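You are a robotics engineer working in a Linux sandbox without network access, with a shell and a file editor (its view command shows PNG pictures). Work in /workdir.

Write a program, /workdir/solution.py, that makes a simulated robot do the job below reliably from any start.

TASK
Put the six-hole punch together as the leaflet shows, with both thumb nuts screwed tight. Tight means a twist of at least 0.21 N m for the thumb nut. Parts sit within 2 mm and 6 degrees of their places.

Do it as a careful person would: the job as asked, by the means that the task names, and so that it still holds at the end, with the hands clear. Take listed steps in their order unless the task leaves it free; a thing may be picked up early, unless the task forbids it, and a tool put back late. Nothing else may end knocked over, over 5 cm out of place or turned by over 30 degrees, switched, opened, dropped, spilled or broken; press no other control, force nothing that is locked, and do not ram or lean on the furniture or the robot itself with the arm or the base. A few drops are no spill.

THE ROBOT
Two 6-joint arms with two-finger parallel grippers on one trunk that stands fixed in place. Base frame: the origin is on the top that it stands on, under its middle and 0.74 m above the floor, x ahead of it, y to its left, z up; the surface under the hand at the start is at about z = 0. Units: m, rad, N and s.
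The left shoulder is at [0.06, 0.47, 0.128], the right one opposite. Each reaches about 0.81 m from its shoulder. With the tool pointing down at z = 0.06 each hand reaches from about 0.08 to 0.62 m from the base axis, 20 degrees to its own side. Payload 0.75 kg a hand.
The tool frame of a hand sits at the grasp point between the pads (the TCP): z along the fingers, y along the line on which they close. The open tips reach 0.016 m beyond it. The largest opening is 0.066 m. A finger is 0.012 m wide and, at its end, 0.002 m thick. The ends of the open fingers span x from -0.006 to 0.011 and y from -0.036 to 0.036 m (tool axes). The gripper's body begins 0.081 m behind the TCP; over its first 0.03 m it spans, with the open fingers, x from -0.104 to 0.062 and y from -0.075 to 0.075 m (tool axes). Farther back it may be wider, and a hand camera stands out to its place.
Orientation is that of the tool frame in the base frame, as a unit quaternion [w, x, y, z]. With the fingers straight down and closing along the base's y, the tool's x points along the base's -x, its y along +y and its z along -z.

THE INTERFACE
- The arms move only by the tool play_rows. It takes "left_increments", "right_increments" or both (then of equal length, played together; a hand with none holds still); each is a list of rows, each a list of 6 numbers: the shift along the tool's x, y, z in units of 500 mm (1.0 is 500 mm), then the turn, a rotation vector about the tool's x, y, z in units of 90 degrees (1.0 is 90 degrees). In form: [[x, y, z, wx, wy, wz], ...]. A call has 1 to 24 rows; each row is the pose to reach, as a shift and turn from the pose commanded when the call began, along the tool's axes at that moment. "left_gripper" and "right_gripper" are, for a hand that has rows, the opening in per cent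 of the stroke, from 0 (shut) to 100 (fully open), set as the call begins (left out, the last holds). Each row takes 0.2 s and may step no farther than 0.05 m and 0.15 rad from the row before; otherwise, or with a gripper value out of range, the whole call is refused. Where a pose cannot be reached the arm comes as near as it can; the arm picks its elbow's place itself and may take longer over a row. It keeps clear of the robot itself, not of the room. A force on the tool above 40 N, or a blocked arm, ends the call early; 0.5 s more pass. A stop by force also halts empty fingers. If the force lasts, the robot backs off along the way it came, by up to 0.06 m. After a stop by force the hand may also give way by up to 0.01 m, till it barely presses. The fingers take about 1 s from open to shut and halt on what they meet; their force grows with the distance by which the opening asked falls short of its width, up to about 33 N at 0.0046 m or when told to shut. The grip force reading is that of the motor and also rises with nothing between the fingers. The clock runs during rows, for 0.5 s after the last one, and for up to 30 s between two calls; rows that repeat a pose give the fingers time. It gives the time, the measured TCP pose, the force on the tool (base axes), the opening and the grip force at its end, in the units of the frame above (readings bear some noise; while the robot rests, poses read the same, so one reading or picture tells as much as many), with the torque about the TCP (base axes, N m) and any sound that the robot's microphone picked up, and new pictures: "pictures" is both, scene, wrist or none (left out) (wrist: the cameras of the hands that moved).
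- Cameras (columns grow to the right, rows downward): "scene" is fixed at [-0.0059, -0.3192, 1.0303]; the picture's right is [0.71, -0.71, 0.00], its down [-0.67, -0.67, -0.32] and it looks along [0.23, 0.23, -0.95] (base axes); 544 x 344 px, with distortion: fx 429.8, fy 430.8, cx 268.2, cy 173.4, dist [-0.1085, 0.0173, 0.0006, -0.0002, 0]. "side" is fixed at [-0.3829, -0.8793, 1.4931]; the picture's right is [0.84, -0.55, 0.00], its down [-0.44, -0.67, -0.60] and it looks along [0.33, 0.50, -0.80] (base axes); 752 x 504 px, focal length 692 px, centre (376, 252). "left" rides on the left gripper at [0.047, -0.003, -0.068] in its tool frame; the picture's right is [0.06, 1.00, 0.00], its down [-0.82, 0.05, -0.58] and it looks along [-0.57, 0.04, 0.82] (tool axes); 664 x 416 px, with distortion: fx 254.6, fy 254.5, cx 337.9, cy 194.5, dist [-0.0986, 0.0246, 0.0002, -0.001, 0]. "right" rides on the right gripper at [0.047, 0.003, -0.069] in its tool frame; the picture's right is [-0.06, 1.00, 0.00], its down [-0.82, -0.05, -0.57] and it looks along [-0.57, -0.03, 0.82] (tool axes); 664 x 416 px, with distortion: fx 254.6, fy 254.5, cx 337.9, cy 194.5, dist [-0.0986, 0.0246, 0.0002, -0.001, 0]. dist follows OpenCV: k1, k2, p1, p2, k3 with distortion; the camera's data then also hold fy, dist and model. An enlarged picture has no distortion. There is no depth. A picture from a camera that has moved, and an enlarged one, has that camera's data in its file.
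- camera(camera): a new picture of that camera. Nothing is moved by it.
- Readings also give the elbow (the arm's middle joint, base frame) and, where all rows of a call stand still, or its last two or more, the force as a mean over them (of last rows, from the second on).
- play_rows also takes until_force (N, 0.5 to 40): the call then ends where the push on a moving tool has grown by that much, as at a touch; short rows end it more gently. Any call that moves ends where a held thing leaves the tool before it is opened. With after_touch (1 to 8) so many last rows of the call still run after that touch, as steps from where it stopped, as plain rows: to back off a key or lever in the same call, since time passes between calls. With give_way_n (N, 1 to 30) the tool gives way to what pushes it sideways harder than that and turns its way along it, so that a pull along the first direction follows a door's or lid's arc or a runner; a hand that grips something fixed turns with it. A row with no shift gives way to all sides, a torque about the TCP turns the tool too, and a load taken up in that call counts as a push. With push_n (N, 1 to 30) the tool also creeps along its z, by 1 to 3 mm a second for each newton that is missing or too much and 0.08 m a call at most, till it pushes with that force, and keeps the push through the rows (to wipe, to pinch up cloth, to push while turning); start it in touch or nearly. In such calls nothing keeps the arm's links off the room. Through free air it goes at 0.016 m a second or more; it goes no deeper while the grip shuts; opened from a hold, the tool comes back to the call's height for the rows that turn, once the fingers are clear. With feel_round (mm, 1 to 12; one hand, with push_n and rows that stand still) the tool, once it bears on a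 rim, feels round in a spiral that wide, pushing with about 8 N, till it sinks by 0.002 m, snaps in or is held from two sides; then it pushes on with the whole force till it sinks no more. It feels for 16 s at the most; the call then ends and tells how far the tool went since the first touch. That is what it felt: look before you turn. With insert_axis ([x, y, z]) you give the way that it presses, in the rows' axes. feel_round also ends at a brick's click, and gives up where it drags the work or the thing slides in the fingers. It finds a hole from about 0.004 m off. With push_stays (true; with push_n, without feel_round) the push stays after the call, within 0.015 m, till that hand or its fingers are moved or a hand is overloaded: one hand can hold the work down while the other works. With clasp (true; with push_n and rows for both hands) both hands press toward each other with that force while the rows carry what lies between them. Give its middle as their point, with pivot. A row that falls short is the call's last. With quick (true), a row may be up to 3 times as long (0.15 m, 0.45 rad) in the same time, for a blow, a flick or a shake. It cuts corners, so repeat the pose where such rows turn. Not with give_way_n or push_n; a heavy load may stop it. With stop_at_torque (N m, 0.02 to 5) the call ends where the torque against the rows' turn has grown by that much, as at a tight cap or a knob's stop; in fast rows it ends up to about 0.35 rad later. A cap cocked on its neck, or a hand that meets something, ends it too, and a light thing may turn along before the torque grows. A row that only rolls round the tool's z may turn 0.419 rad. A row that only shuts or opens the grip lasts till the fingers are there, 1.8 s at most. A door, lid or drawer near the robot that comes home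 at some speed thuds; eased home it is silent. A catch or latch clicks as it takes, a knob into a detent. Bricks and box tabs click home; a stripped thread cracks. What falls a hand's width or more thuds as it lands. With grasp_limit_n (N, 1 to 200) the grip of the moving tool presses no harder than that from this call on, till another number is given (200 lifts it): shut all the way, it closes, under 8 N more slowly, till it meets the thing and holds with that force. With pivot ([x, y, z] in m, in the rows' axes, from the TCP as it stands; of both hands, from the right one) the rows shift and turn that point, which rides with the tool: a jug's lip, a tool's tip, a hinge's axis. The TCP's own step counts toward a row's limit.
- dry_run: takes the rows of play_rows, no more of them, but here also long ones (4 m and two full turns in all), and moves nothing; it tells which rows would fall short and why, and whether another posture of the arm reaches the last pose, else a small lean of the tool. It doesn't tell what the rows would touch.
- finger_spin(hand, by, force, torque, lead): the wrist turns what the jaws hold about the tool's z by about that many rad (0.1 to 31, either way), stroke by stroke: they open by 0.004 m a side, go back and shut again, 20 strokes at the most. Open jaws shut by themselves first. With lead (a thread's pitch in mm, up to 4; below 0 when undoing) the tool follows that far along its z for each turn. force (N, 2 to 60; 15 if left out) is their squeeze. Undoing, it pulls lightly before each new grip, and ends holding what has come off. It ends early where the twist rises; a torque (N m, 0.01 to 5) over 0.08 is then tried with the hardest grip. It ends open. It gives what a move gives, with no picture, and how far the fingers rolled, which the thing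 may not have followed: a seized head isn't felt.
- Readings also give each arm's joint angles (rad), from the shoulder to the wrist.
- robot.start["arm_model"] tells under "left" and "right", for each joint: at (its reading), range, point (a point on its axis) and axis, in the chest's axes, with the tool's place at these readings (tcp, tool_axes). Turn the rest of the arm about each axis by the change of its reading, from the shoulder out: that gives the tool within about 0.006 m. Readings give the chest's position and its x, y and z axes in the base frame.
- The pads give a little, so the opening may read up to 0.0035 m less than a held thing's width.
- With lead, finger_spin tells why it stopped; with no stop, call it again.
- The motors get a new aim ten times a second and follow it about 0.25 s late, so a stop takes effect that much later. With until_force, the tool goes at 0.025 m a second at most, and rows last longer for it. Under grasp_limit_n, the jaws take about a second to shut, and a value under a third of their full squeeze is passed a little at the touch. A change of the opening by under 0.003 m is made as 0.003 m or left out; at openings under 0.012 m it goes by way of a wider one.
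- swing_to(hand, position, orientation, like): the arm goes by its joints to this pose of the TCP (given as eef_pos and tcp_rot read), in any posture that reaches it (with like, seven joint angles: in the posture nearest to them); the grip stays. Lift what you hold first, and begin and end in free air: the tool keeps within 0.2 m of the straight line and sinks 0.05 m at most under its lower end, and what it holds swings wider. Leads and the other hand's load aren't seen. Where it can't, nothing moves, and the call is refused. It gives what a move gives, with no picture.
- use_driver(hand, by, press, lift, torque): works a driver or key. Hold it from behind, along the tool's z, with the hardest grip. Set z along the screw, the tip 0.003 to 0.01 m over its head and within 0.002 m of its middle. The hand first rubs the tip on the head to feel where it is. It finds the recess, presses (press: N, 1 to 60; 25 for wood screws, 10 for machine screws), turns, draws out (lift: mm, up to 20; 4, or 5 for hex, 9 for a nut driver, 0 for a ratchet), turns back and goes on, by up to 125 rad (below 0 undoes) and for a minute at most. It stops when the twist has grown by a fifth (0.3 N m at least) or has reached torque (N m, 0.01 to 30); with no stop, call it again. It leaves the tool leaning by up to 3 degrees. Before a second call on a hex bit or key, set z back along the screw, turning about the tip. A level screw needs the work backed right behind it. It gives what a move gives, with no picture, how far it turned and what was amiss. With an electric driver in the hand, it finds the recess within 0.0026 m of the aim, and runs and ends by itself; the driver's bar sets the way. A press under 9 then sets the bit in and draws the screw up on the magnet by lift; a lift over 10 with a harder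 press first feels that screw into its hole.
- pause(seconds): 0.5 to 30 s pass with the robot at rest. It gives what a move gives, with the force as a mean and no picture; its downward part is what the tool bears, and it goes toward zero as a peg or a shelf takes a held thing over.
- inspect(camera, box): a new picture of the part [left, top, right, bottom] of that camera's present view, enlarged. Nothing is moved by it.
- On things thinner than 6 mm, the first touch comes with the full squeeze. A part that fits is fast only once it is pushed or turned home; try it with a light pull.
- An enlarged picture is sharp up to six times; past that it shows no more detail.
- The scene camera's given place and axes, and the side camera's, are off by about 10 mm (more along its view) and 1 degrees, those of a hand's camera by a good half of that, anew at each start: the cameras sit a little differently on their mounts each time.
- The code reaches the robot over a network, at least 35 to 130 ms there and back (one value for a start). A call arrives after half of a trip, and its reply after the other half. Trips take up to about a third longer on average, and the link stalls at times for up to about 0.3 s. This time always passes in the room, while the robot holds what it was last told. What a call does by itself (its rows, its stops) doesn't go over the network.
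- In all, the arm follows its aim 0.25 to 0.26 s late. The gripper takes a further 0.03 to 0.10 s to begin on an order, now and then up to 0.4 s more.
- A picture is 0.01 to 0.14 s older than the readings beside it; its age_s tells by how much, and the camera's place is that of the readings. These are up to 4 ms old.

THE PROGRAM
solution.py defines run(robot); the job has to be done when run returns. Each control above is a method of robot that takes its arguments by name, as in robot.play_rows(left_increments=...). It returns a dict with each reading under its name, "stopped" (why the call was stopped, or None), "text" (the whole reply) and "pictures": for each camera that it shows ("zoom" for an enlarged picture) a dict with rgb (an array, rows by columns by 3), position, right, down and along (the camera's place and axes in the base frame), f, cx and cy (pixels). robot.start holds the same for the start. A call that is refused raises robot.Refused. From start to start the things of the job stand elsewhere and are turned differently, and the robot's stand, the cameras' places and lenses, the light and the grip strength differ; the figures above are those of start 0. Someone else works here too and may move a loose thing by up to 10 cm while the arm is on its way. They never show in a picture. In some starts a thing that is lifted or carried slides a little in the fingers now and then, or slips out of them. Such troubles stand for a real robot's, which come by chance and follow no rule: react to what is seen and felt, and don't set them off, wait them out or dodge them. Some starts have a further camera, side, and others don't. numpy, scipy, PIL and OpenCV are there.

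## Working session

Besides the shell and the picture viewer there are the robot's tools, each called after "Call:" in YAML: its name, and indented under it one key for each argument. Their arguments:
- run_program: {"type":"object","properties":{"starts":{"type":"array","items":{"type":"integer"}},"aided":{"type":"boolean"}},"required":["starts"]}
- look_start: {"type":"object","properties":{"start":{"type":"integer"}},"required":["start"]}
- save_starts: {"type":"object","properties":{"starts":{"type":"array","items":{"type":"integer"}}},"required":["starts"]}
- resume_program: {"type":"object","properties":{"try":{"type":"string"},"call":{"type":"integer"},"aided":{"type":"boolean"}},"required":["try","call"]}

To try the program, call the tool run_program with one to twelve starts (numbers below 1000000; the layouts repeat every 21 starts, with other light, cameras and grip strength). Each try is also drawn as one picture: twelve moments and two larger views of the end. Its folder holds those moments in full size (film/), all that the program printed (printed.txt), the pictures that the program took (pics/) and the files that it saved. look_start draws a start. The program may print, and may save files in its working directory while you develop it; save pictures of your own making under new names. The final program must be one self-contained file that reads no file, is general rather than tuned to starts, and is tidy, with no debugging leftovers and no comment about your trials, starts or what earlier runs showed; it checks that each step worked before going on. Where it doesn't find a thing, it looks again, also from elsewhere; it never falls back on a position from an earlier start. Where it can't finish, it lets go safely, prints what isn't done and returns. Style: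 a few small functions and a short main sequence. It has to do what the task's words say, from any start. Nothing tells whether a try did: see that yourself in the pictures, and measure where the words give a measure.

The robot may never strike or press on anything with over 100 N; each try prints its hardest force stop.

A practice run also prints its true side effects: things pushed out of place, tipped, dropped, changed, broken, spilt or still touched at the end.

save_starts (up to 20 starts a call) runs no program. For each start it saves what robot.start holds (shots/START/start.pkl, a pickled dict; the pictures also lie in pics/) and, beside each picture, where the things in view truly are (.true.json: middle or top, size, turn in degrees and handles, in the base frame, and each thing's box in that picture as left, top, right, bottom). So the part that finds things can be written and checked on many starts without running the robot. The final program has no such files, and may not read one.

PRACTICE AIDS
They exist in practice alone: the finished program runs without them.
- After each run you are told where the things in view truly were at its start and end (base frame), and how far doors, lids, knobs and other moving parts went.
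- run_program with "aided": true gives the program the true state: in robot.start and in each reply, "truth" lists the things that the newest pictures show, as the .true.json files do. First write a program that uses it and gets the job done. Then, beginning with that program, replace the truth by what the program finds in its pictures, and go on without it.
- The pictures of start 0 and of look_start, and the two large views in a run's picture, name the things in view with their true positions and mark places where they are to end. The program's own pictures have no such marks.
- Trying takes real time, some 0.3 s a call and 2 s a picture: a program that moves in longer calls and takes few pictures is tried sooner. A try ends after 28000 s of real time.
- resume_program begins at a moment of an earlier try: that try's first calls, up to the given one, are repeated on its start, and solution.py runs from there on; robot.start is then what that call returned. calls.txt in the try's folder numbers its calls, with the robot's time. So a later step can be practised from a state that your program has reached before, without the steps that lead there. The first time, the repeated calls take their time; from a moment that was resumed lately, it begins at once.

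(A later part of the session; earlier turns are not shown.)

```bash
cd /workdir && wc -l src/*.py dev/*.py && ls
```

```text
   111 src/a_geometry.py
   201 src/b_vision.py
   186 src/c_parts.py
   183 src/d_arm.py
    93 src/e_scene.py
    55 src/f_calib.py
    73 src/g_plan.py
   201 src/h_bench.py
   372 src/i_job.py
    31 dev/armfit.py
   122 dev/base.py
    36 dev/det.py
    23 dev/e1.py
    21 dev/e2.py
    32 dev/e3.py
    31 dev/e4.py
    26 dev/e5.py
    14 dev/e6.py
    53 dev/fake.py
    24 dev/fing.py
    25 dev/h.py
     6 dev/ld.py
    12 dev/mv.py
    17 dev/off.py
    21 dev/plot.py
    11 dev/r1.py
    13 dev/r2.py
    22 dev/res.py
    65 dev/scenefit.py
    13 dev/t1.py
    16 dev/t2.py
    22 dev/t3.py
    16 dev/t4.py
    12 dev/t5.py
    17 dev/t6.py
    10 dev/t7.py
    17 dev/t8.py
    20 dev/t9.py
     7 dev/views.py
    46 dev/vis0.py
   117 dev/wrap.py
  2393 total
build.py
dev
ed.py
l.sh
log.txt
m.py
pics
runs
shots
solution.py
src
src_ctx3
start0
states
survey.pkl
v
```

```bash
cd /workdir && cat src/a_geometry.py src/d_arm.py
```

```text
"""Puts the six-hole punch together with two arms and their hand cameras.

Lengths are in mm and angles in rad; a pose is a 4 x 4 matrix in the base frame.
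"""
from copy import copy
from dataclasses import dataclass
from functools import cached_property
from itertools import product

import cv2
import numpy as np
from numpy.linalg import inv, norm
from scipy.spatial.transform import Rotation

RANDOM = np.random.default_rng(0)
X, Y, Z = np.eye(3)


# ---------------------------------------------------------------- poses

def pose(rotation=np.eye(3), place=(0, 0, 0)):
    T = np.eye(4)
    T[:3, :3], T[:3, 3] = rotation, place
    return T


def shift(x=0, y=0, z=0):
    return pose(place=(x, y, z))


def turn(axis, angle):
    return pose(cv2.Rodrigues(axis * float(angle))[0])


def twist(v):
    return pose(cv2.Rodrigues(np.array(v[3:], float))[0], v[:3])


def untwist(T):
    return np.r_[T[:3, 3], Rotation.from_matrix(T[:3, :3]).as_rotvec()]


def apply(T, points):
    return np.asarray(points) @ T[:3, :3].T + T[:3, 3]


def unit(v):
    return v / (norm(v, axis=-1, keepdims=True) + 1e-12)


def spread(*sigmas):
    return np.diag(np.square(sigmas)).astype(float)


def about(point, covariance):
    """The covariance of a twist, given that of one whose turns are about this point."""
    lever = np.eye(6)
    lever[:3, 3:] = np.cross(point, np.eye(3)).T
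    return lever @ covariance @ lever.T


def downward(place, yaw, pitch=0, roll=0):
    """A tool pose with the fingers down; at yaw 0 the camera is on the robot's side of them."""
    return shift(*place) @ turn(Z, yaw) @ turn(Y, np.pi + pitch) @ turn(X, roll)


# ---------------------------------------------------------------- kinematics of one arm, from its shoulder

UPPER_ARM, FOREARM, HAND = np.array([59.55, 0, 300]), 300, 199.8
JOINT_AXES = (Z, Y, Y, Z, Y, Z)
LINKS = (0 * Z, UPPER_ARM, FOREARM * Z, 0 * Z, 0 * Z, HAND * Z)
LOWEST = np.array([-2.95, -1.7, .42, -2.9, .2, -2.95])
HIGHEST = np.array([2.95, 1.15, 2.95, 2.9, 2.1, 2.95])


def chain(q):
    """The frames at the shoulder and at the end of each link."""
    frames = [np.eye(4)]
    for axis, angle, link in zip(JOINT_AXES, q, LINKS):
        rotation = cv2.Rodrigues(axis * angle)[0]
        frames.append(frames[-1] @ pose(rotation, rotation @ link))
    return frames


def jacobian(q):
    frames = chain(q)
    axes = np.array([f[:3, :3] @ axis for f, axis in zip(frames, JOINT_AXES)])
    levers = [frames[-1][:3, 3] - f[:3, 3] for f in frames[:6]]
    return np.vstack([np.cross(axes, levers).T, axes.T])


def inverse_kinematics(T):
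    """Joint angles for a tool pose; not finite where it is out of reach."""
    wrist = T[:3, 3] - HAND * T[:3, 2]
    upper, crank = norm(UPPER_ARM), np.arctan2(UPPER_ARM[0], UPPER_ARM[2])
    cosine = (wrist @ wrist - upper ** 2 - FOREARM ** 2) / (2 * upper * FOREARM)
    if abs(cosine) > 1:
        return np.full(6, np.nan)
    bend = np.arccos(cosine)
    waist = np.arctan2(wrist[1], wrist[0])
    shoulder = (np.arctan2(norm(wrist[:2]), wrist[2]) - crank
                - np.arctan2(FOREARM * np.sin(bend), upper + FOREARM * cosine))
    M = (turn(Z, waist) @ turn(Y, shoulder + bend + crank)).T @ T
    return np.array([waist, shoulder, bend + crank, np.arctan2(M[1, 2], M[0, 2]),
                     np.arccos(np.clip(M[2, 2], -1, 1)), np.arctan2(M[2, 1], -M[2, 0])])


def allowed(q):
    return bool(np.all((q > LOWEST) & (q < HIGHEST)))


# ---------------------------------------------------------------- an arm

ERROR_SIGMAS = np.r_[.03, .02, .02, .07, .03, .05, 6, 6, 6, .012, .012, .012, 2.5, 2.5, 2.5, .003, .003, .003]
ROW_UNITS = np.r_[500, 500, 500, np.full(3, np.pi / 2)]
SOFTNESS = np.array([.7, .7, 1.5, 2.5, 2.5, 2.5]) / 1000


class Setback(Exception):
    """Something did not go as planned."""


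def slack(q):
    """How far each joint sags from its command, and how far round that its friction holds it."""
    elbow, wrist = (frame[:2, 3] @ [np.cos(q[0]), np.sin(q[0])] for frame in chain(q)[2:4])
    sag = .003 + 18e-6 * elbow + 35e-6 * wrist
    return np.array([0, sag, .005, 0, .001, 0]), np.array([.003, .8 * sag, .007, .0035, .0035, .004])


def between(a, b, step=40):
    """Joint angles from a on to b, so many that the tool moves by a step at most from one to the next."""
    motions = np.array([jacobian(a + (b - a) * t) @ (b - a) for t in np.linspace(0, 1, 5)])
    count = int(max(norm(motions[:, :3], axis=1).max(), norm(motions[:, 3:], axis=1).max() * 320) / step) + 1
    return [a + (b - a) * (k + 1) / count for k in range(count)]


class Arm:
    """One arm. Its errors are six joint offsets, the twist of its camera's mount and that of its base."""

    def __init__(self, robot, side):
        self.robot, self.side = robot, side
        self.sign = 1 if side == "left" else -1
        self.shoulder = shift(60, 470 * self.sign, 128)
        self.errors = np.zeros(18)
        self.read(robot.start)
        self.command = self.q
        data = robot.start["pictures"][side]
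        self.lens = Picture(data, self)
        camera = pose(np.c_[data["right"], data["down"], data["along"]], np.array(data["position"]) * 1000)
        self.given_mount = twist(untwist(inv(self.tool(self.q)) @ camera))

    def tool(self, q):
        return self.shoulder @ twist(self.errors[12:]) @ chain(q + self.errors[:6])[-1]

    def mount(self):
        return self.given_mount @ twist(self.errors[6:12])

    def joints(self, T):
        return inverse_kinematics(inv(self.shoulder @ twist(self.errors[12:])) @ T) - self.errors[:6]

    def read(self, reply):
        """Takes in a reply; the coarse joint readings are refined by the finer pose reading."""
        self.opening, self.moment = reply[self.side + "_grip_width"] * 1000, reply[self.side + "_moment"][2]
        angles = np.array(reply[self.side + "_joint angles"])[[0, 1, 3, 4, 5, 6]]
        q = angles * [-self.sign, 1, 1, -self.sign, 1, -self.sign]
        T = self.shoulder @ chain(q)[-1]
        rotation = Rotation.from_quat(np.roll(reply[self.side + "_tcp_rot"], -1))
        gap = np.r_[np.array(reply[self.side + "_eef_pos"]) * 1000 - T[:3, 3],
                    (rotation * Rotation.from_matrix(T[:3, :3].T)).as_rotvec()]
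        weights = 1 / np.r_[.05, .05, .05, 8e-4, 8e-4, 8e-4]
        rows = np.vstack([jacobian(q) * weights[:, None], np.eye(6) / 6e-4])
        self.q = q + np.linalg.lstsq(rows, np.r_[gap * weights, np.zeros(6)], rcond=None)[0]
        return reply

    def rows(self, path):
        origin = inv(chain(self.command)[-1])
        return {self.side + "_increments": [(untwist(origin @ chain(q)[-1]) / ROW_UNITS).tolist() for q in path]}

    def reaches(self, goals):
        """Whether the robot agrees to go through these joint angles; it keeps a distance from its own body."""
        path = [a + (b - a) * k / 4 for a, b in zip([self.command, *goals], goals) for k in (1, 2, 3, 4)]
        try:
            return "short" not in self.robot.dry_run(**self.rows(path))["text"]
        except self.robot.Refused:
            return True

    def play(self, commands, opening=None, step=40, **options):
        """Commands these joint angles one after the other; tells whether a twist that was waited for ended it."""
        path = [q for a, b in zip([self.command, *commands], commands) for q in between(a, b, step)]
        if opening is not None:
            options[self.side + "_gripper"] = float(np.clip(opening / .66, 0, 100))
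        for piece in (path[k:k + 24] for k in range(0, len(path), 24)):
            stopped = self.read(self.robot.play_rows(**self.rows(piece), **options))["stopped"]
            self.command = piece[-1]
            if stopped:
                self.swing(self.q - slack(self.q)[0])
                if "stop_at_torque" in options and "force" not in stopped:
                    return True
                raise Setback(f"the {self.side} arm was {stopped}")
        return False

    def swing(self, command):
        """Gives the command outright, where rows give it only as a change."""
        T = self.shoulder @ chain(command)[-1]
        like = np.insert(command * [-self.sign, 1, 1, -self.sign, 1, -self.sign], 2, 0)
        self.command = command
        try:
            self.read(self.robot.swing_to(hand=self.side, position=(T[:3, 3] / 1000).tolist(), like=like.tolist(),
                                          orientation=np.roll(Rotation.from_matrix(T[:3, :3]).as_quat(), 1).tolist()))
        except self.robot.Refused:
            self.command = self.q - slack(self.q)[0]

    def catch_up(self):
        """Repeats the command outright if the joints are farther from it than their friction explains."""
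        sag, friction = slack(self.q)
        if np.any(abs(self.q - self.command - sag) > friction + .008):
            self.swing(self.command)

    def follow(self, goals, extra=0, **options):
        """Goes through joint goals, leading each joint by its friction, and rests without that lead."""
        commands = []
        for last, goal in zip([self.q, *goals], goals):
            sag, friction = slack(goal)
            lead = friction * np.tanh((goal - last) / SOFTNESS) + extra - sag
            commands += [last + lead, goal + lead]
        self.play([*commands, commands[-1], commands[-1], goal - sag], **options)

    def glide(self, T, step=8, **options):
        """Moves the tool along a straight line."""
        start = self.tool(self.q)
        way = untwist(inv(start) @ T)
        count = 1 + int(norm(way[:3]) / 20)
        goals = [self.joints(start @ twist(way * (k + 1) / count)) for k in range(count)]
        if not np.isfinite(goals).all():
            raise Setback("a pose is out of reach")
        self.follow(goals, step=step, **options)

    def settle(self, T, tolerances, point=PINCH, hovering=False):
        """Nudges the joints till a point of the tool is where pose T has it, or hovers where the shoulder alone takes it there."""
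        goal, extra = self.joints(T), np.zeros((2, 6))
        motion = jacobian(goal)
        motion[:3] += np.cross(motion[3:].T, T[:3, :3] @ point).T
        if hovering:
            motion = motion - np.outer(motion[:, 1], motion[2] / motion[2, 1])
        motion = motion / np.array(tolerances)[:, None]
        for attempt in range(7):
            before, error = self.q, motion @ (goal - self.q)
            note("    err", error)  # DEV
            if abs(error).max() < 1:
                return
            if attempt > 1 and abs(error[:3] * tolerances[:3]).max() > 3:
                raise Setback(f"the {self.side} hand is blocked")
            step = np.linalg.lstsq(np.vstack([motion, np.eye(6) / .005]), np.r_[error, np.zeros(6)], rcond=None)[0]
            way, pushed = (np.int_(step > 0), np.arange(6)), np.tanh(abs(step) / SOFTNESS)
            self.follow([before + step], extra[way] * pushed)
            extra[way] = np.clip(extra[way] + .7 * pushed * (before + step - self.q), -.015, .015)

    def dipped(self, drop):
        """The joint angles at which the shoulder alone has lowered the tool so far."""
        return self.q - np.eye(6)[1] * drop / jacobian(self.q)[2, 1]

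    def rise(self, height):
        """Goes straight up, or as straight as the reach allows."""
        T = self.tool(self.q)
        if allowed(self.joints(shift(z=height) @ T)):
            self.glide(shift(z=height) @ T)
        else:
            self.follow([self.dipped(-height)], step=8)

    def sway(self, goal, swing):
        """Goes slowly to a joint goal while the three wrist joints circle by these angles."""
        sag, friction = slack(goal)
        lead = friction * np.tanh((goal - self.q) / SOFTNESS) * [1, .6, 1, 1, 1, 1] - sag
        t = np.linspace(0, 1, 22)[:, None]
        path = self.q + t * (goal - self.q) + lead
        path[:, 3:] += swing * np.sin(2 * np.pi * t * [4, 4, 5.5] + [0, np.pi / 2, 0])
        self.play([*path, goal + lead, goal - sag])

    def grip(self, opening, **options):
        self.play([self.command] * 4, opening, **options)

    def look(self, points=None):
        """A picture: of the whole view, or enlarged round these points."""
        if points is None:
            return Picture(self.robot.camera(camera=self.side)["pictures"][self.side], self)
        uv = self.lens.pixels(apply(inv(self.tool(self.q) @ self.mount()), points))
        half = np.clip(max((np.ptp(uv, axis=0) + 40) / self.lens.size), .2, 1) * self.lens.size / 2
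        middle = np.clip((uv.min(0) + uv.max(0)) / 2, half, self.lens.size - half)
        return self.zoom(np.r_[middle - half, middle + half])

    def zoom(self, frame):
        return Picture(self.robot.inspect(camera=self.side, box=[int(v) for v in frame])["pictures"]["zoom"], self)
```

```bash
cd /workdir && cat src/i_job.py
```

```text
# ---------------------------------------------------------------- the job

@dataclass
class Step:
    """Where parts of one kind go; the heights are those of their undersides, in the base part's frame."""
    kind: Kind
    base: Kind
    places: tuple
    clear: float   # above this the part is free to move sideways
    rims: tuple    # edges on which it can catch
    seat: float


STEPS = [Step(DIE, FOOT, (0,), 58, (58, 43), 16), Step(COLLAR, FOOT, STUDS, 58, (58, 43), 22),
         Step(GUIDE, FOOT, (0,), 58, (58, 43), 30), Step(NUT, FOOT, STUDS, 58, (58,), 51),
         Step(SPRING, GUIDE, PUNCHES, 14, (14,), 11), Step(PIN, GUIDE, PUNCHES, 31, (11,), 1),
         Step(PRESS, GUIDE, (0,), 59, (59,), 41)]
HOVER = 32
NUT_HOME, STROKE, TWIST = 44, .95 * np.eye(6)[5], .33


@dataclass
class Plan:
    arm: Arm
    pick: np.ndarray    # the part's pose, turned so that the grasp suits it
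    grasp: np.ndarray
    opening: float
    target: np.ndarray  # the pose that the part is to have


def empty_places(bench, step):
    base = bench.all(step.base)[0].pose
    taken = [apply(inv(base), part.pose[:3, 3])[0] for part in bench.all(step.kind, fitted=True)]
    return [x for x in step.places if all(abs(x - other) > 9 for other in taken)]


def next_seats(bench, step):
    """The outermost empty places; the inner ones stay free for a leaning hand."""
    empty = empty_places(bench, step)
    return [bench.all(step.base)[0].pose @ shift(x, 0, step.seat) for x in empty
            if all(other * x <= x * x for other in empty)]


def free_spots(bench, part):
    """Roomy places on the table, well within the nearer arm's reach."""
    grid = table_grid(15, np.array([[30, -380], [400, 380]])).reshape(-1, 3)
    room = np.min([solid.distance(grid + 10 * Z) for solid in bench.solids(part)], axis=0)
    worth = np.minimum(room, 60) - abs(norm(grid - [60, 470 * np.sign(part.middle[1]), 0], axis=1) - 330) / 8
    return [shift(*spot) for spot in RANDOM.permutation(grid[np.argsort(-worth)[:20]])[:4]]


def make_plan(bench, part, targets, chance, worst):
    """The arm, grasp and target that leave the most room, here and there; with chance, one of the good ones."""
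    kind, solids, released = part.kind, bench.solids(part), gripper_balls(part.kind.grip[0] + 4)
    openings = [(kind.grip[0] + spare, gripper_balls(kind.grip[0] + spare), bonus) for spare, bonus in ((12, 0), (7, -1))]
    plans = []
    for arm, pitch in product(bench.arms, np.radians(range(-30, 31, 10) if part.upright else [45, 50, 55, 60])):
        G, cost = grasp(kind, pitch), max(2 * pitch, -8 * pitch)
        picks = [(merit(arm, part.pose @ S @ G, HOVER, balls, solids) + bonus + RANDOM.uniform(0, chance), part.pose @ S, opening)
                 for S in symmetries(kind, part.upright) for opening, balls, bonus in openings]
        picks = [pick for pick in sorted(picks, key=lambda option: -option[0])[:12:3] if pick[0] > worst - 10]
        places = [(merit(arm, T @ S @ G, 45, released, solids) + RANDOM.uniform(0, chance), T @ S)
                  for T in targets for S in symmetries(kind) if picks]
        for (here, pick, opening), (there, target) in product(picks, sorted(places, key=lambda option: -option[0])[:4:3]):
            plans.append((here + there - cost, Plan(arm, pick, G, opening, target)))
    for total, plan in sorted((option for option in plans if option[0] > worst), key=lambda option: -option[0]):
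        arm = plan.arm
        bench.park(bench.other(arm))
        ends = [arm.joints(T @ plan.grasp) for T in (plan.pick, plan.target)]
        note("merit", total)  # DEV
        if arm.reaches([q for end in ends for q in (raised(arm, end, 130), end, raised(arm, end, 130))][:5]):
            return plan
    return None


def picture_of(arm, part):
    return arm.look(part.corners() if part.kind in (COLLAR, SPRING, PIN) else None)


def see_base(bench, base, picture):
    """The pose of the foot or the guide bar as this picture has it."""
    found = bench.measure(picture, base, spread(2, 2, 1, .003, .003, .01))
    if found.quality < .4:
        raise Setback(f"the {base.kind.name} is not where it was")
    bench.shift_punch(found.pose @ inv(base.pose))
    return found.pose


class Carry:
    """One part in one hand, from where it is found to where it is let go."""

    def __init__(self, bench, part, plan):
        self.bench, self.part, self.plan = bench, part, plan
        self.arm, self.kind, self.held = plan.arm, part.kind, inv(plan.grasp)

    def holding(self):
        return -5.5 < self.arm.opening - self.kind.grip[0] < 1.8

    def check_grip(self):
        if not self.holding():
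            raise Setback(f"the {self.kind.name} is not in the fingers")
        self.part.pose = self.arm.tool(self.arm.q) @ self.held

    def fetch(self, lift=HOVER):
        """Looks at the part from close by, grips it and lifts it."""
        arm, part, plan, kind = self.arm, self.part, self.plan, self.kind
        part.pose = plan.pick
        self.bench.travel(arm, shift(z=HOVER) @ part.pose @ plan.grasp, opening=plan.opening)
        if not kind.round:
            doubt = spread(3, 3, 1.5, .002, .01, .01)
        elif part.upright:
            doubt = spread(3, 3, 1, .002, .002, .001)
        else:
            doubt = about(Z * kind.grip[1], spread(1, 3, 3, .15, .02, .001))
        found = self.bench.measure(picture_of(arm, part), part, doubt)
        if found.quality < .45:
            raise Setback(f"the {kind.name} is not where it was")
        part.pose = plan.pick = found.pose
        T = part.pose @ plan.grasp
        arm.glide(shift(z=14) @ T, 12)
        arm.glide(T)
        arm.settle(T, (.8, .8, 1, .015, .015, .015))
        arm.grip(0)
        self.held = inv(arm.tool(arm.q)) @ part.pose
        self.held[1, 3] -= apply(self.held, Z * kind.grip[1])[1]
        self.check_grip()
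        arm.rise(lift)
        self.check_grip()

    def see_part(self, picture):
        """Measures how the part sits in the fingers, and searches more widely if it seems to have slid."""
        self.check_grip()
        pinch, yaw = Z * self.kind.grip[1], .0003 if self.kind.round else .01
        near = about(pinch, spread(1.5, .3, 1.5, .005, .03, yaw) / (6 if self.kind is SPRING else 1))
        found = self.bench.measure(picture, self.part, near, self.held)
        if found.quality < SURE:
            wider = self.bench.measure(picture, self.part, about(pinch, spread(3, .3, 4, .005, .1, yaw)), self.held)
            found = wider if wider.quality > found.quality + .12 else found
        if found.quality < .3:
            raise Setback(f"the {self.kind.name} has slid in the fingers")
        self.part.pose, self.held = found.pose, inv(self.arm.tool(self.arm.q)) @ found.pose

    def set_down(self, place):
        """Stands the part on the bench in this pose."""
        arm = self.arm
        self.bench.travel(arm, shift(z=HOVER) @ place @ inv(self.held), held=self.part)
        self.see_part(picture_of(arm, self.part))
        T = place @ inv(self.held)
        arm.glide(shift(z=9) @ T)
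        arm.settle(T, (.6, .6, 1, .02, .02, .02), self.held[:3, 3], hovering=True)
        arm.glide(shift(z=-.5) @ T, 3)
        self.check_grip()
        self.let_go()

    def let_go(self):
        self.arm.grip(self.kind.grip[0] + 5)
        self.arm.rise(HOVER)

    def give_up(self):
        """Puts a part that is still held back where it came from, and draws the hand clear."""
        try:
            if self.holding():
                self.arm.rise(max(0, 50 - self.part.pose[2, 3]) + 25)
                self.check_grip()
                self.set_down(self.plan.pick)
        finally:
            self.bench.focus = self.arm.tool(self.arm.q)[:3, 3]
            self.let_go()


class Fitting(Carry):
    """Takes a part to its seat in the punch."""

    def __init__(self, bench, part, plan, step):
        super().__init__(bench, part, plan)
        self.step, self.base = step, bench.all(step.base)[0]
        self.frame = self.base.pose
        self.seat = inv(self.frame) @ plan.target

    def tool_at(self, height, aside=(0, 0)):
        return self.frame @ shift(*aside, height - self.step.seat) @ self.seat @ inv(self.held)

    def viewpoint(self):
        """A tool pose near the seat from which the base part shows best; the hand would hide the narrow guide bar."""
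        if self.base.kind is FOOT:
            return self.tool_at(self.step.clear + 14)
        arm, picture, balls, solids = self.arm, copy(self.arm.lens), gripper_balls(self.arm.opening), self.bench.solids(self.part)

        def doubt(T):
            if merit(arm, T, 0, balls, solids) < -2:
                return np.inf
            picture.q, picture.opening, self.part.pose = arm.joints(T), arm.opening, T @ self.held
            slope = Edges(picture, GUIDE.edges, self.frame, picture.mask(self.bench.in_front(picture, self.base))).slope
            return np.trace(about(-self.seat[:3, 3], inv(slope.T @ slope + inv(spread(2, 2, 1, .003, .003, .01))))[:2, :2])

        height = max(self.step.clear, 31) + 12
        T = min((self.tool_at(height, aside) for aside in product((0, -30, 30), (-36, 36))), key=doubt)
        self.check_grip()
        return T

    def aim(self):
        """Measures the part and its seat in one place, hovers over the seat and dips by the shoulder alone."""
        arm, rim = self.arm, self.step.rims[0]
        self.bench.travel(arm, self.viewpoint(), held=self.part)
        self.check_grip()
        whole = arm.look()
        self.see_part(picture_of(arm, self.part) if self.kind in (COLLAR, SPRING, PIN) else whole)
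        self.frame = see_base(self.bench, self.base, whole)
        if self.base.kind is GUIDE:
            self.bench.travel(arm, self.tool_at(max(self.step.clear, 31) + 8), held=self.part)
        arm.glide(self.tool_at(rim + 4))
        tolerances = (.35, .35, 1, .02, .02, .05) if self.kind.round else (.4, .4, 1, .008, .008, .0025)
        arm.settle(self.tool_at(rim - 1), tolerances, self.held[:3, 3], hovering=True)
        above = (inv(self.frame) @ arm.tool(arm.q) @ self.held)[2, 3] - rim
        arm.follow([arm.dipped(above + 4)], step=3)

    def height(self):
        """That of the part's underside, at the higher end of a bar."""
        self.check_grip()
        if not self.kind.round:
            self.see_part(self.arm.look())
        T = inv(self.frame) @ self.part.pose
        note("  at", xyy(inv(self.seat) @ T) + [0, 0, self.step.seat, 0, 0, 0], self.arm.robot.last[self.arm.side + "_wrist_force"])  # DEV
        return T[2, 3] + abs(T[2, 0]) * (self.kind.spot[0] / 2 - 15) * (not self.kind.round)

    def work_past(self, rim):
        """Sways the part down on a rim, wider each time, till it has passed."""
        for swing in (.014, .02, .028, None):
            if self.height() < rim - 1.8:
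                return True
            if swing:
                self.arm.glide(self.tool_at(rim + 1), 4)
                self.arm.sway(self.arm.joints(self.tool_at(rim - 4)), swing * np.array([1, 1, .7 * (not self.kind.round)]))
        return False

    def lower(self):
        arm, step = self.arm, self.step
        for rim in step.rims:
            if rim < step.rims[0]:
                arm.glide(self.tool_at(rim - 3.5), 4)
            if not self.work_past(rim):
                return False
        if step.seat < step.rims[-1] - 4:
            arm.glide(self.tool_at(step.seat - .5), 4)
        return self.work_past(step.seat + 4)

    def insert(self):
        self.bench.hints = [Thing(self.kind, self.plan.target @ shift(z=z - self.step.seat)) for z in (self.step.seat, *self.step.rims)]
        for _ in range(3):
            self.aim()
            if self.lower():
                return
            self.arm.glide(self.tool_at(self.step.clear + 8), 5)
            self.check_grip()
        raise Setback(f"the {self.kind.name} does not go in")

    def release(self):
        """Lets go and checks that the part sits in its place."""
        part = self.part
        self.let_go()
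        part.pose = self.frame @ self.seat
        found = self.bench.measure(picture_of(self.arm, part), part, spread(1, 1, 2, .02, .02, .005))
        gap = untwist(inv(part.pose) @ found.pose)
        if found.quality < .45 or gap[2] > 3.5 or norm(gap[:2]) > 2.5:
            raise Setback(f"the {self.kind.name} has not stayed in its place")
        part.pose, part.fitted, self.bench.hints = self.base.pose @ self.seat, True, []


def fit_part(bench, step, chance):
    """Fits one more part of a step's kind, or stands it up if it lies so that it can't be fitted at once."""
    loose = bench.all(step.kind, fitted=False)
    if not loose:
        raise Setback(f"no {step.kind.name} is to be seen")
    punch = [solid for thing in bench.things if thing.fitted for solid in thing.solids()]
    part = min(loose, key=lambda p: (min(s.distance(p.middle) for s in punch) > 20, p.quality < .5, p.upright))
    bench.focus = part.middle
    direct = (part.upright or part.kind is PIN) and make_plan(bench, part, next_seats(bench, step), chance, -20 if part.upright else -6)
    plan = direct or not part.upright and make_plan(bench, part, free_spots(bench, part), chance, -20)
    if not plan:
        raise Setback(f"no hand can take the {part.kind.name} where it is")
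    carry = Fitting(bench, part, plan, step) if direct else Carry(bench, part, plan)
    try:
        carry.fetch(max(HOVER, step.clear + 8 - step.seat))
        if direct:
            carry.insert()
            carry.release()
        else:
            carry.set_down(plan.target)
    except Setback:
        carry.give_up()
        raise


def run_down(arm, strokes):
    """Turns a nut stroke by stroke with a light grip; tells whether it has come to a stop."""
    first, last = arm.command - STROKE, arm.command + STROKE
    for _ in range(strokes):
        arm.play([arm.command, arm.command, first], NUT.grip[0] + 6, 125)
        stopped = arm.play([first, first, last], 0, 80, grasp_limit_n=12, stop_at_torque=.1)
        note("  stroke", stopped, arm.q[5] - first[5], arm.opening, arm.moment, arm.tool(arm.q)[:3, 3])  # DEV
        if stopped:
            break
    arm.play([arm.command, arm.command, (first + last) / 2], NUT.grip[0] + 6, 125, grasp_limit_n=200)
    return stopped


def twist_home(arm):
    """Turns a nut on in small steps with the hardest grip; tells whether it bears the full twist."""
    middle = arm.command
    arm.play([middle - STROKE / 2], step=125)
    arm.grip(0)
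    idle = arm.moment
    while abs(arm.moment - idle) < TWIST and arm.command[5] < middle[5] + STROKE[5]:
        arm.play([arm.command + STROKE / 20] * 3)
        note("  twist %.3f %.3f" % (arm.command[5] - middle[5], arm.q[5] - arm.command[5]), arm.moment - idle, arm.opening)  # DEV
    tight = abs(arm.moment - idle) >= TWIST
    arm.play([arm.command - STROKE / 20])
    arm.play([arm.command, arm.command, middle], NUT.grip[0] + 6, 125)
    return tight


def tighten(bench, nut):
    """Screws a nut that sits on its stud down, with the hand upright and the fingers clear of the guide bar's post."""
    foot, G, balls, solids = bench.things[0], grasp(NUT, 0), gripper_balls(36), bench.solids(nut)
    seats = [shift(*apply(inv(foot.pose), nut.pose[:3, 3])) @ S for S in symmetries(FOOT)]
    arm, seat = max(product(bench.arms, seats), key=lambda option: min(
        merit(option[0], foot.pose @ option[1] @ turn(Z, yaw) @ G, HOVER, balls, solids) for yaw in (-1, 0, 1)))
    bench.focus = nut.middle
    bench.travel(arm, shift(z=15) @ foot.pose @ seat @ G, opening=NUT.grip[0] + 8)
    try:
        for _ in range(10):
            picture = arm.look()
            frame = see_base(bench, foot, picture)
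            nut.pose = frame @ seat
            found = bench.measure(picture, nut, spread(.6, .6, 2, .005, .005, .001))
            note("nut", xyy(inv(frame) @ found.pose))  # DEV
            if found.quality < .4:
                raise Setback("a thumb nut is not on its stud")
            seat[2, 3] = (inv(frame) @ found.pose)[2, 3]
            nut.pose, T = foot.pose @ seat, frame @ seat @ shift(z=-.5) @ G
            arm.glide(T)
            arm.settle(T, (.4, .4, 1, .01, .01, .05), 0 * Z)
            stopped = run_down(arm, 6)
            nut.tight = stopped and seat[2, 3] < NUT_HOME + 4 and twist_home(arm)
            if nut.tight:
                return
        raise Setback("a thumb nut does not come tight")
    finally:
        arm.grip(NUT.grip[0] + 8, grasp_limit_n=200)
        arm.rise(HOVER)


def undone(bench):
    return [step for step in STEPS if empty_places(bench, step)]


def run(robot):
    bench, setbacks = Bench(robot), 0
    bench.start()
    while undone(bench) and setbacks < 3:
        try:
            slack_nuts = [nut for nut in bench.all(NUT, fitted=True) if not nut.tight]
            if slack_nuts:
                tighten(bench, slack_nuts[0])
            else:
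                fit_part(bench, undone(bench)[0], min(setbacks, 2))
        except Setback as setback:
            note("SETBACK", setback)  # DEV
            setbacks += 1
            bench.look_again()
    for arm in bench.arms:
        bench.park(arm)
```

```bash
cd /workdir && cat src/h_bench.py
```

```text
# ---------------------------------------------------------------- the bench and what is on it

# Tool poses of the left arm, mirrored for the right one: x, y, z, yaw, pitch and roll, the last three in degrees.
PARKED = (300, 380, 250, 30, 0, 0)
SURVEY_VIEWS = [(290, 360, 270, 90, 25, 0), (220, 170, 270, 90, 25, 0), (210, 130, 250, 90, 0, 0), (110, 200, 270, 0, 25, 0),
                (370, 200, 250, 0, -15, 0), (330, 190, 250, 0, 0, 0), (280, 130, 270, 0, 25, 0)]
CALIBRATION_VIEWS = [(230, 40, 160, 0, 10, 0), (300, 80, 160, -50, 20, 0), (250, 20, 150, -90, 0, 10), (200, 60, 140, -30, -15, -15),
                     (300, 70, 140, 20, 5, 15), (270, 110, 150, 60, 0, -10), (250, 60, 140, 100, -10, 0), (270, 80, 160, 150, 5, -15)]
HALVES, FINGERTIPS = ((0, 0, 350, 219), (314, 0, 664, 219)), (182, 70, 494, 265)
COUNTS = {DIE: 1, GUIDE: 1, PRESS: 1, COLLAR: 2, NUT: 2, SPRING: 6, PIN: 6}
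SURE = .6


def view_pose(arm, view):
    x, y, z, yaw, pitch, roll = view
    return downward((x, y * arm.sign, z), *np.radians([-yaw * arm.sign, pitch, -roll * arm.sign]))


def vacant(point, solids, things):
    return all(s.distance(point) > 0 for s in solids) and all(norm((point - t.middle)[:2]) > 11 for t in things)


class Bench:
    """The arms, and the things as they were last seen."""

    def __init__(self, robot):
        self.arms = [Arm(robot, "left"), Arm(robot, "right")]
        self.things, self.focus, self.hints = [], 0 * Z, []

    def all(self, kind, fitted=None):
        return [t for t in self.things if t.kind is kind and fitted in (None, t.fitted)]

    def solids(self, *without):
        return ROBOT_BODY + [solid for thing in self.things if thing not in without for solid in thing.solids()]

    def surface(self, step):
        """A grid over the table that rises over the boards, the foot and the bars."""
        grid = table_grid(step)
        for solid in (s for t in self.things if t.kind is not LEAFLET for s in t.solids() if not s.radius):
            top = solid.frame[2, 3] + solid.half[2]
            grid[(solid.distance(grid * [1, 1, 0] + Z * solid.frame[2, 3]) < 0) & (grid[..., 2] < top), 2] = top
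        return grid

    def travel(self, arm, T, held=None, opening=None):
        """Takes the tool to a pose by a clear way, with the other arm parked."""
        self.park(self.other(arm))
        arm.parked = False
        self.move(arm, T, held, opening)

    def other(self, arm):
        return self.arms[arm is self.arms[0]]

    def park(self, arm):
        if not arm.parked:
            self.move(arm, view_pose(arm, PARKED))
        arm.parked = True

    def move(self, arm, T, held=None, opening=None):
        goal, balls = arm.joints(T), gripper_balls(max(arm.opening, opening or 0))
        if not np.isfinite(goal).all():
            raise Setback("a pose is out of reach")
        if held:
            points = apply(inv(arm.tool(arm.q)), held.corners())
            balls = np.vstack([balls, np.c_[points, np.zeros(len(points))]])
        other = self.other(arm)
        hand = cylinder(120, 20, 400).moved(shift(*other.tool(other.q)[:3, 3]))
        waypoints = route(arm, goal, balls, self.solids(held) + [hand])
        grip = held and inv(arm.tool(arm.q)) @ held.pose
        arm.follow([q for last, q in zip([arm.q, *waypoints], waypoints) if q is goal or abs(q - last).max() > .01], opening=opening)
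        arm.catch_up()
        if held:
            held.pose = arm.tool(arm.q) @ grip

    def survey(self, arm, variation=0):
        pictures = []
        for view in SURVEY_VIEWS:
            T = view_pose(arm, view + variation * RANDOM.uniform(-1, 1, 6) * [25, 25, 0, 20, 4, 4])
            self.travel(arm, T if allowed(arm.joints(T)) else view_pose(arm, view), opening=66)
            pictures += [arm.zoom(half) for half in HALVES]
        return pictures

    def close_views(self, place):
        """Pictures of a place from close by, from sides that are picked anew each time."""
        balls, solids, pictures = gripper_balls(66) + [0, 0, 0, 25], self.solids(), []
        views = [(arm, downward(place, yaw, pitch) @ shift(84, 0, -125)) for arm in self.arms
                 for yaw, pitch in RANDOM.uniform((0, -.3), (2 * np.pi, .4), (24, 2))]
        views = sorted(((merit(*view, 0, balls, solids), *view) for view in views), key=lambda view: -view[0])
        for _, arm, T in sorted((view for view in views[:12:4] if view[0] > -6), key=lambda view: view[1].parked):
            self.travel(arm, T, opening=66)
            pictures.append(arm.look(cylinder(70, 0, 20).moved(shift(*place)).corners()))
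        return pictures

    def start(self):
        """Looks the bench over, calibrates both arms on the foot and the bars, and finds the parts."""
        for arm in self.arms:
            arm.swing(arm.joints(view_pose(arm, PARKED)))
            arm.parked = True
        wide, close, fingers = [], [], []
        for arm in self.arms:
            for view, opening in zip(SURVEY_VIEWS, (24, 45, 62)):
                self.travel(arm, view_pose(arm, view), opening=opening)
                fingers.append(arm.zoom(FINGERTIPS))
            wide += self.survey(arm)
            arm.wood = wood_colour([picture for picture in wide if picture.arm is arm])
            for view in CALIBRATION_VIEWS:
                self.travel(arm, view_pose(arm, view))
                close.append(arm.look())
        self.calibrate(fingers, close, wide)
        self.find_parts(wide)

    def look_again(self):
        """Finds the foot, the boards and all loose parts anew, with a close look at where the last trouble was."""
        pictures = self.close_views(self.focus * [1, 1, 0] + 20 * Z)
        for arm in sorted(self.arms, key=lambda arm: arm.parked):
            pictures += self.survey(arm, variation=1)
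        foot = self.things[0].pose
        fits = [identify(pictures, FOOT, T) for T in [foot, *candidates(pictures, FOOT, table_grid(4), 2)]]
        found = max(fits, key=lambda f: f.quality).pose
        self.shift_punch(found @ turn(Z, np.pi * (found[:3, 0] @ foot[:3, 0] < 0)) @ inv(foot))
        self.things = [thing for thing in self.things if thing.fitted or thing.kind is LEAFLET]
        for kind in (PIN_BLOCK, PEG_BOARD):
            self.find(pictures, kind, 1)
        self.find_parts(pictures)

    def shift_punch(self, change):
        """Moves what is put together so far by the part of this change that lies in the table's plane."""
        foot = self.things[0].pose
        change = foot @ twist(untwist(inv(foot) @ change @ foot) * [1, 1, 0, 0, 0, 1]) @ inv(foot)
        for thing in self.things:
            if thing.fitted:
                thing.pose = change @ thing.pose

    def calibrate(self, fingers, close, wide):
        calibration = Calibration(self.arms, candidates(close, FOOT, table_grid(4), 1))
        for picture in fingers:
            calibration.sight(picture, lambda eye: finger_edges(picture.opening))
            calibration.adjust()
        for picture in close:
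            calibration.sight(picture, FOOT.edges, 0)
            calibration.adjust()
        self.things = [Thing(FOOT, calibration.poses[0], fitted=True)]
        for kind in (PIN_BLOCK, PEG_BOARD, LEAFLET, GUIDE, DIE, PRESS):
            self.find(wide + close, kind, 1)
        marks = [thing for thing in self.things if thing.kind in (FOOT, DIE, GUIDE, PRESS, PIN_BLOCK)]
        calibration.poses = [thing.pose for thing in marks]
        calibration.adjust()
        calibration.sightings = [s for s in calibration.sightings if s[1] is None]
        for (k, thing), picture in product(enumerate(marks), close + wide):
            edges = Edges(picture, thing.kind.edges, thing.pose, picture.mask(picture.fingers()))
            if len(edges.uv) > .7 * edges.hidden:
                calibration.sight(picture, thing.kind.edges, k)
        calibration.adjust()
        for thing, T in zip(marks, calibration.poses):
            thing.pose = T

    def find(self, pictures, kind, count):
        """Adds the likeliest things of a kind that the pictures show where nothing else is known to be."""
        known = self.solids()
        hinted = [identify(pictures, kind, hint.pose) for hint in self.hints if hint.kind is kind]
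        found = [Thing(kind, f.pose, f.quality) for f in sorted(hinted, key=lambda f: f.quality)[-1:] if f.quality > SURE]
        grid = self.surface(1.5) if kind.round else table_grid(4)
        for lying in (False, True) if kind in (SPRING, PIN) else (False,):
            for T in candidates(pictures, kind, grid, count + (12 if kind.round else 4), lying):
                sure = [thing for thing in found if thing.quality > SURE]
                if len(sure) < count and vacant(T[:3, 3] + Z * (8 if lying else kind.spot[2] - 2), known, sure):
                    result = (identify_lying if lying else identify)(pictures, kind, T)
                    thing = Thing(kind, result.pose, result.quality)
                    better = [other for other in found if other.quality > thing.quality]
                    if thing.quality > .35 and thing.pose[2, 3] > -5 and vacant(thing.middle, known, better):
                        found = [other for other in found if vacant(other.middle, [], [thing])] + [thing]
        self.things += sorted(found, key=lambda thing: -thing.quality)[:count]

    def find_parts(self, pictures):
        """Finds the parts that aren't known, and again after a closer look at the doubtful ones."""
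        known = list(self.things)
        for again in (False, True):
            doubtful = [thing for thing in self.things if thing not in known and thing.quality < SURE]
            for thing in doubtful:
                pictures = pictures + self.close_views(thing.middle)
            self.things = [thing for thing in self.things if thing not in doubtful]
            for kind, count in COUNTS.items():
                if len(self.all(kind)) < count and (doubtful or not again):
                    self.find(pictures, kind, count - len(self.all(kind)))

    def in_front(self, picture, thing):
        """The outlines of the fingers and of the things that stand higher than this one."""
        camera, level = picture.camera(), thing.solids()[0].bounds[1][2] - 3
        return picture.fingers() + [
            apply(inv(camera), solid.corners()) for other in self.things if other is not thing and other.kind is not LEAFLET
            for solid in other.solids() if solid.bounds[1][2] > level and solid.bounds[0][2] < camera[2, 3]]

    def measure(self, picture, thing, doubt, held=None):
        """Fits a thing where it is expected; held is its pose in the tool's frame, if it is in the fingers."""
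        def bare_edges(eye):
            edges = thing.kind.edges(eye)
            return edges[abs(apply(held, edges[:, :3])[:, 1]) < picture.opening / 2 + (-.3 if thing.kind.round else 9)]

        outlines = self.in_front(picture, thing)[0 if held is None else 2 * len(FINGER_PARTS):]
        return fit_kind([picture], thing.kind, thing.pose, doubt, None if held is None else bare_edges, hidden_by=lambda _: outlines)
```

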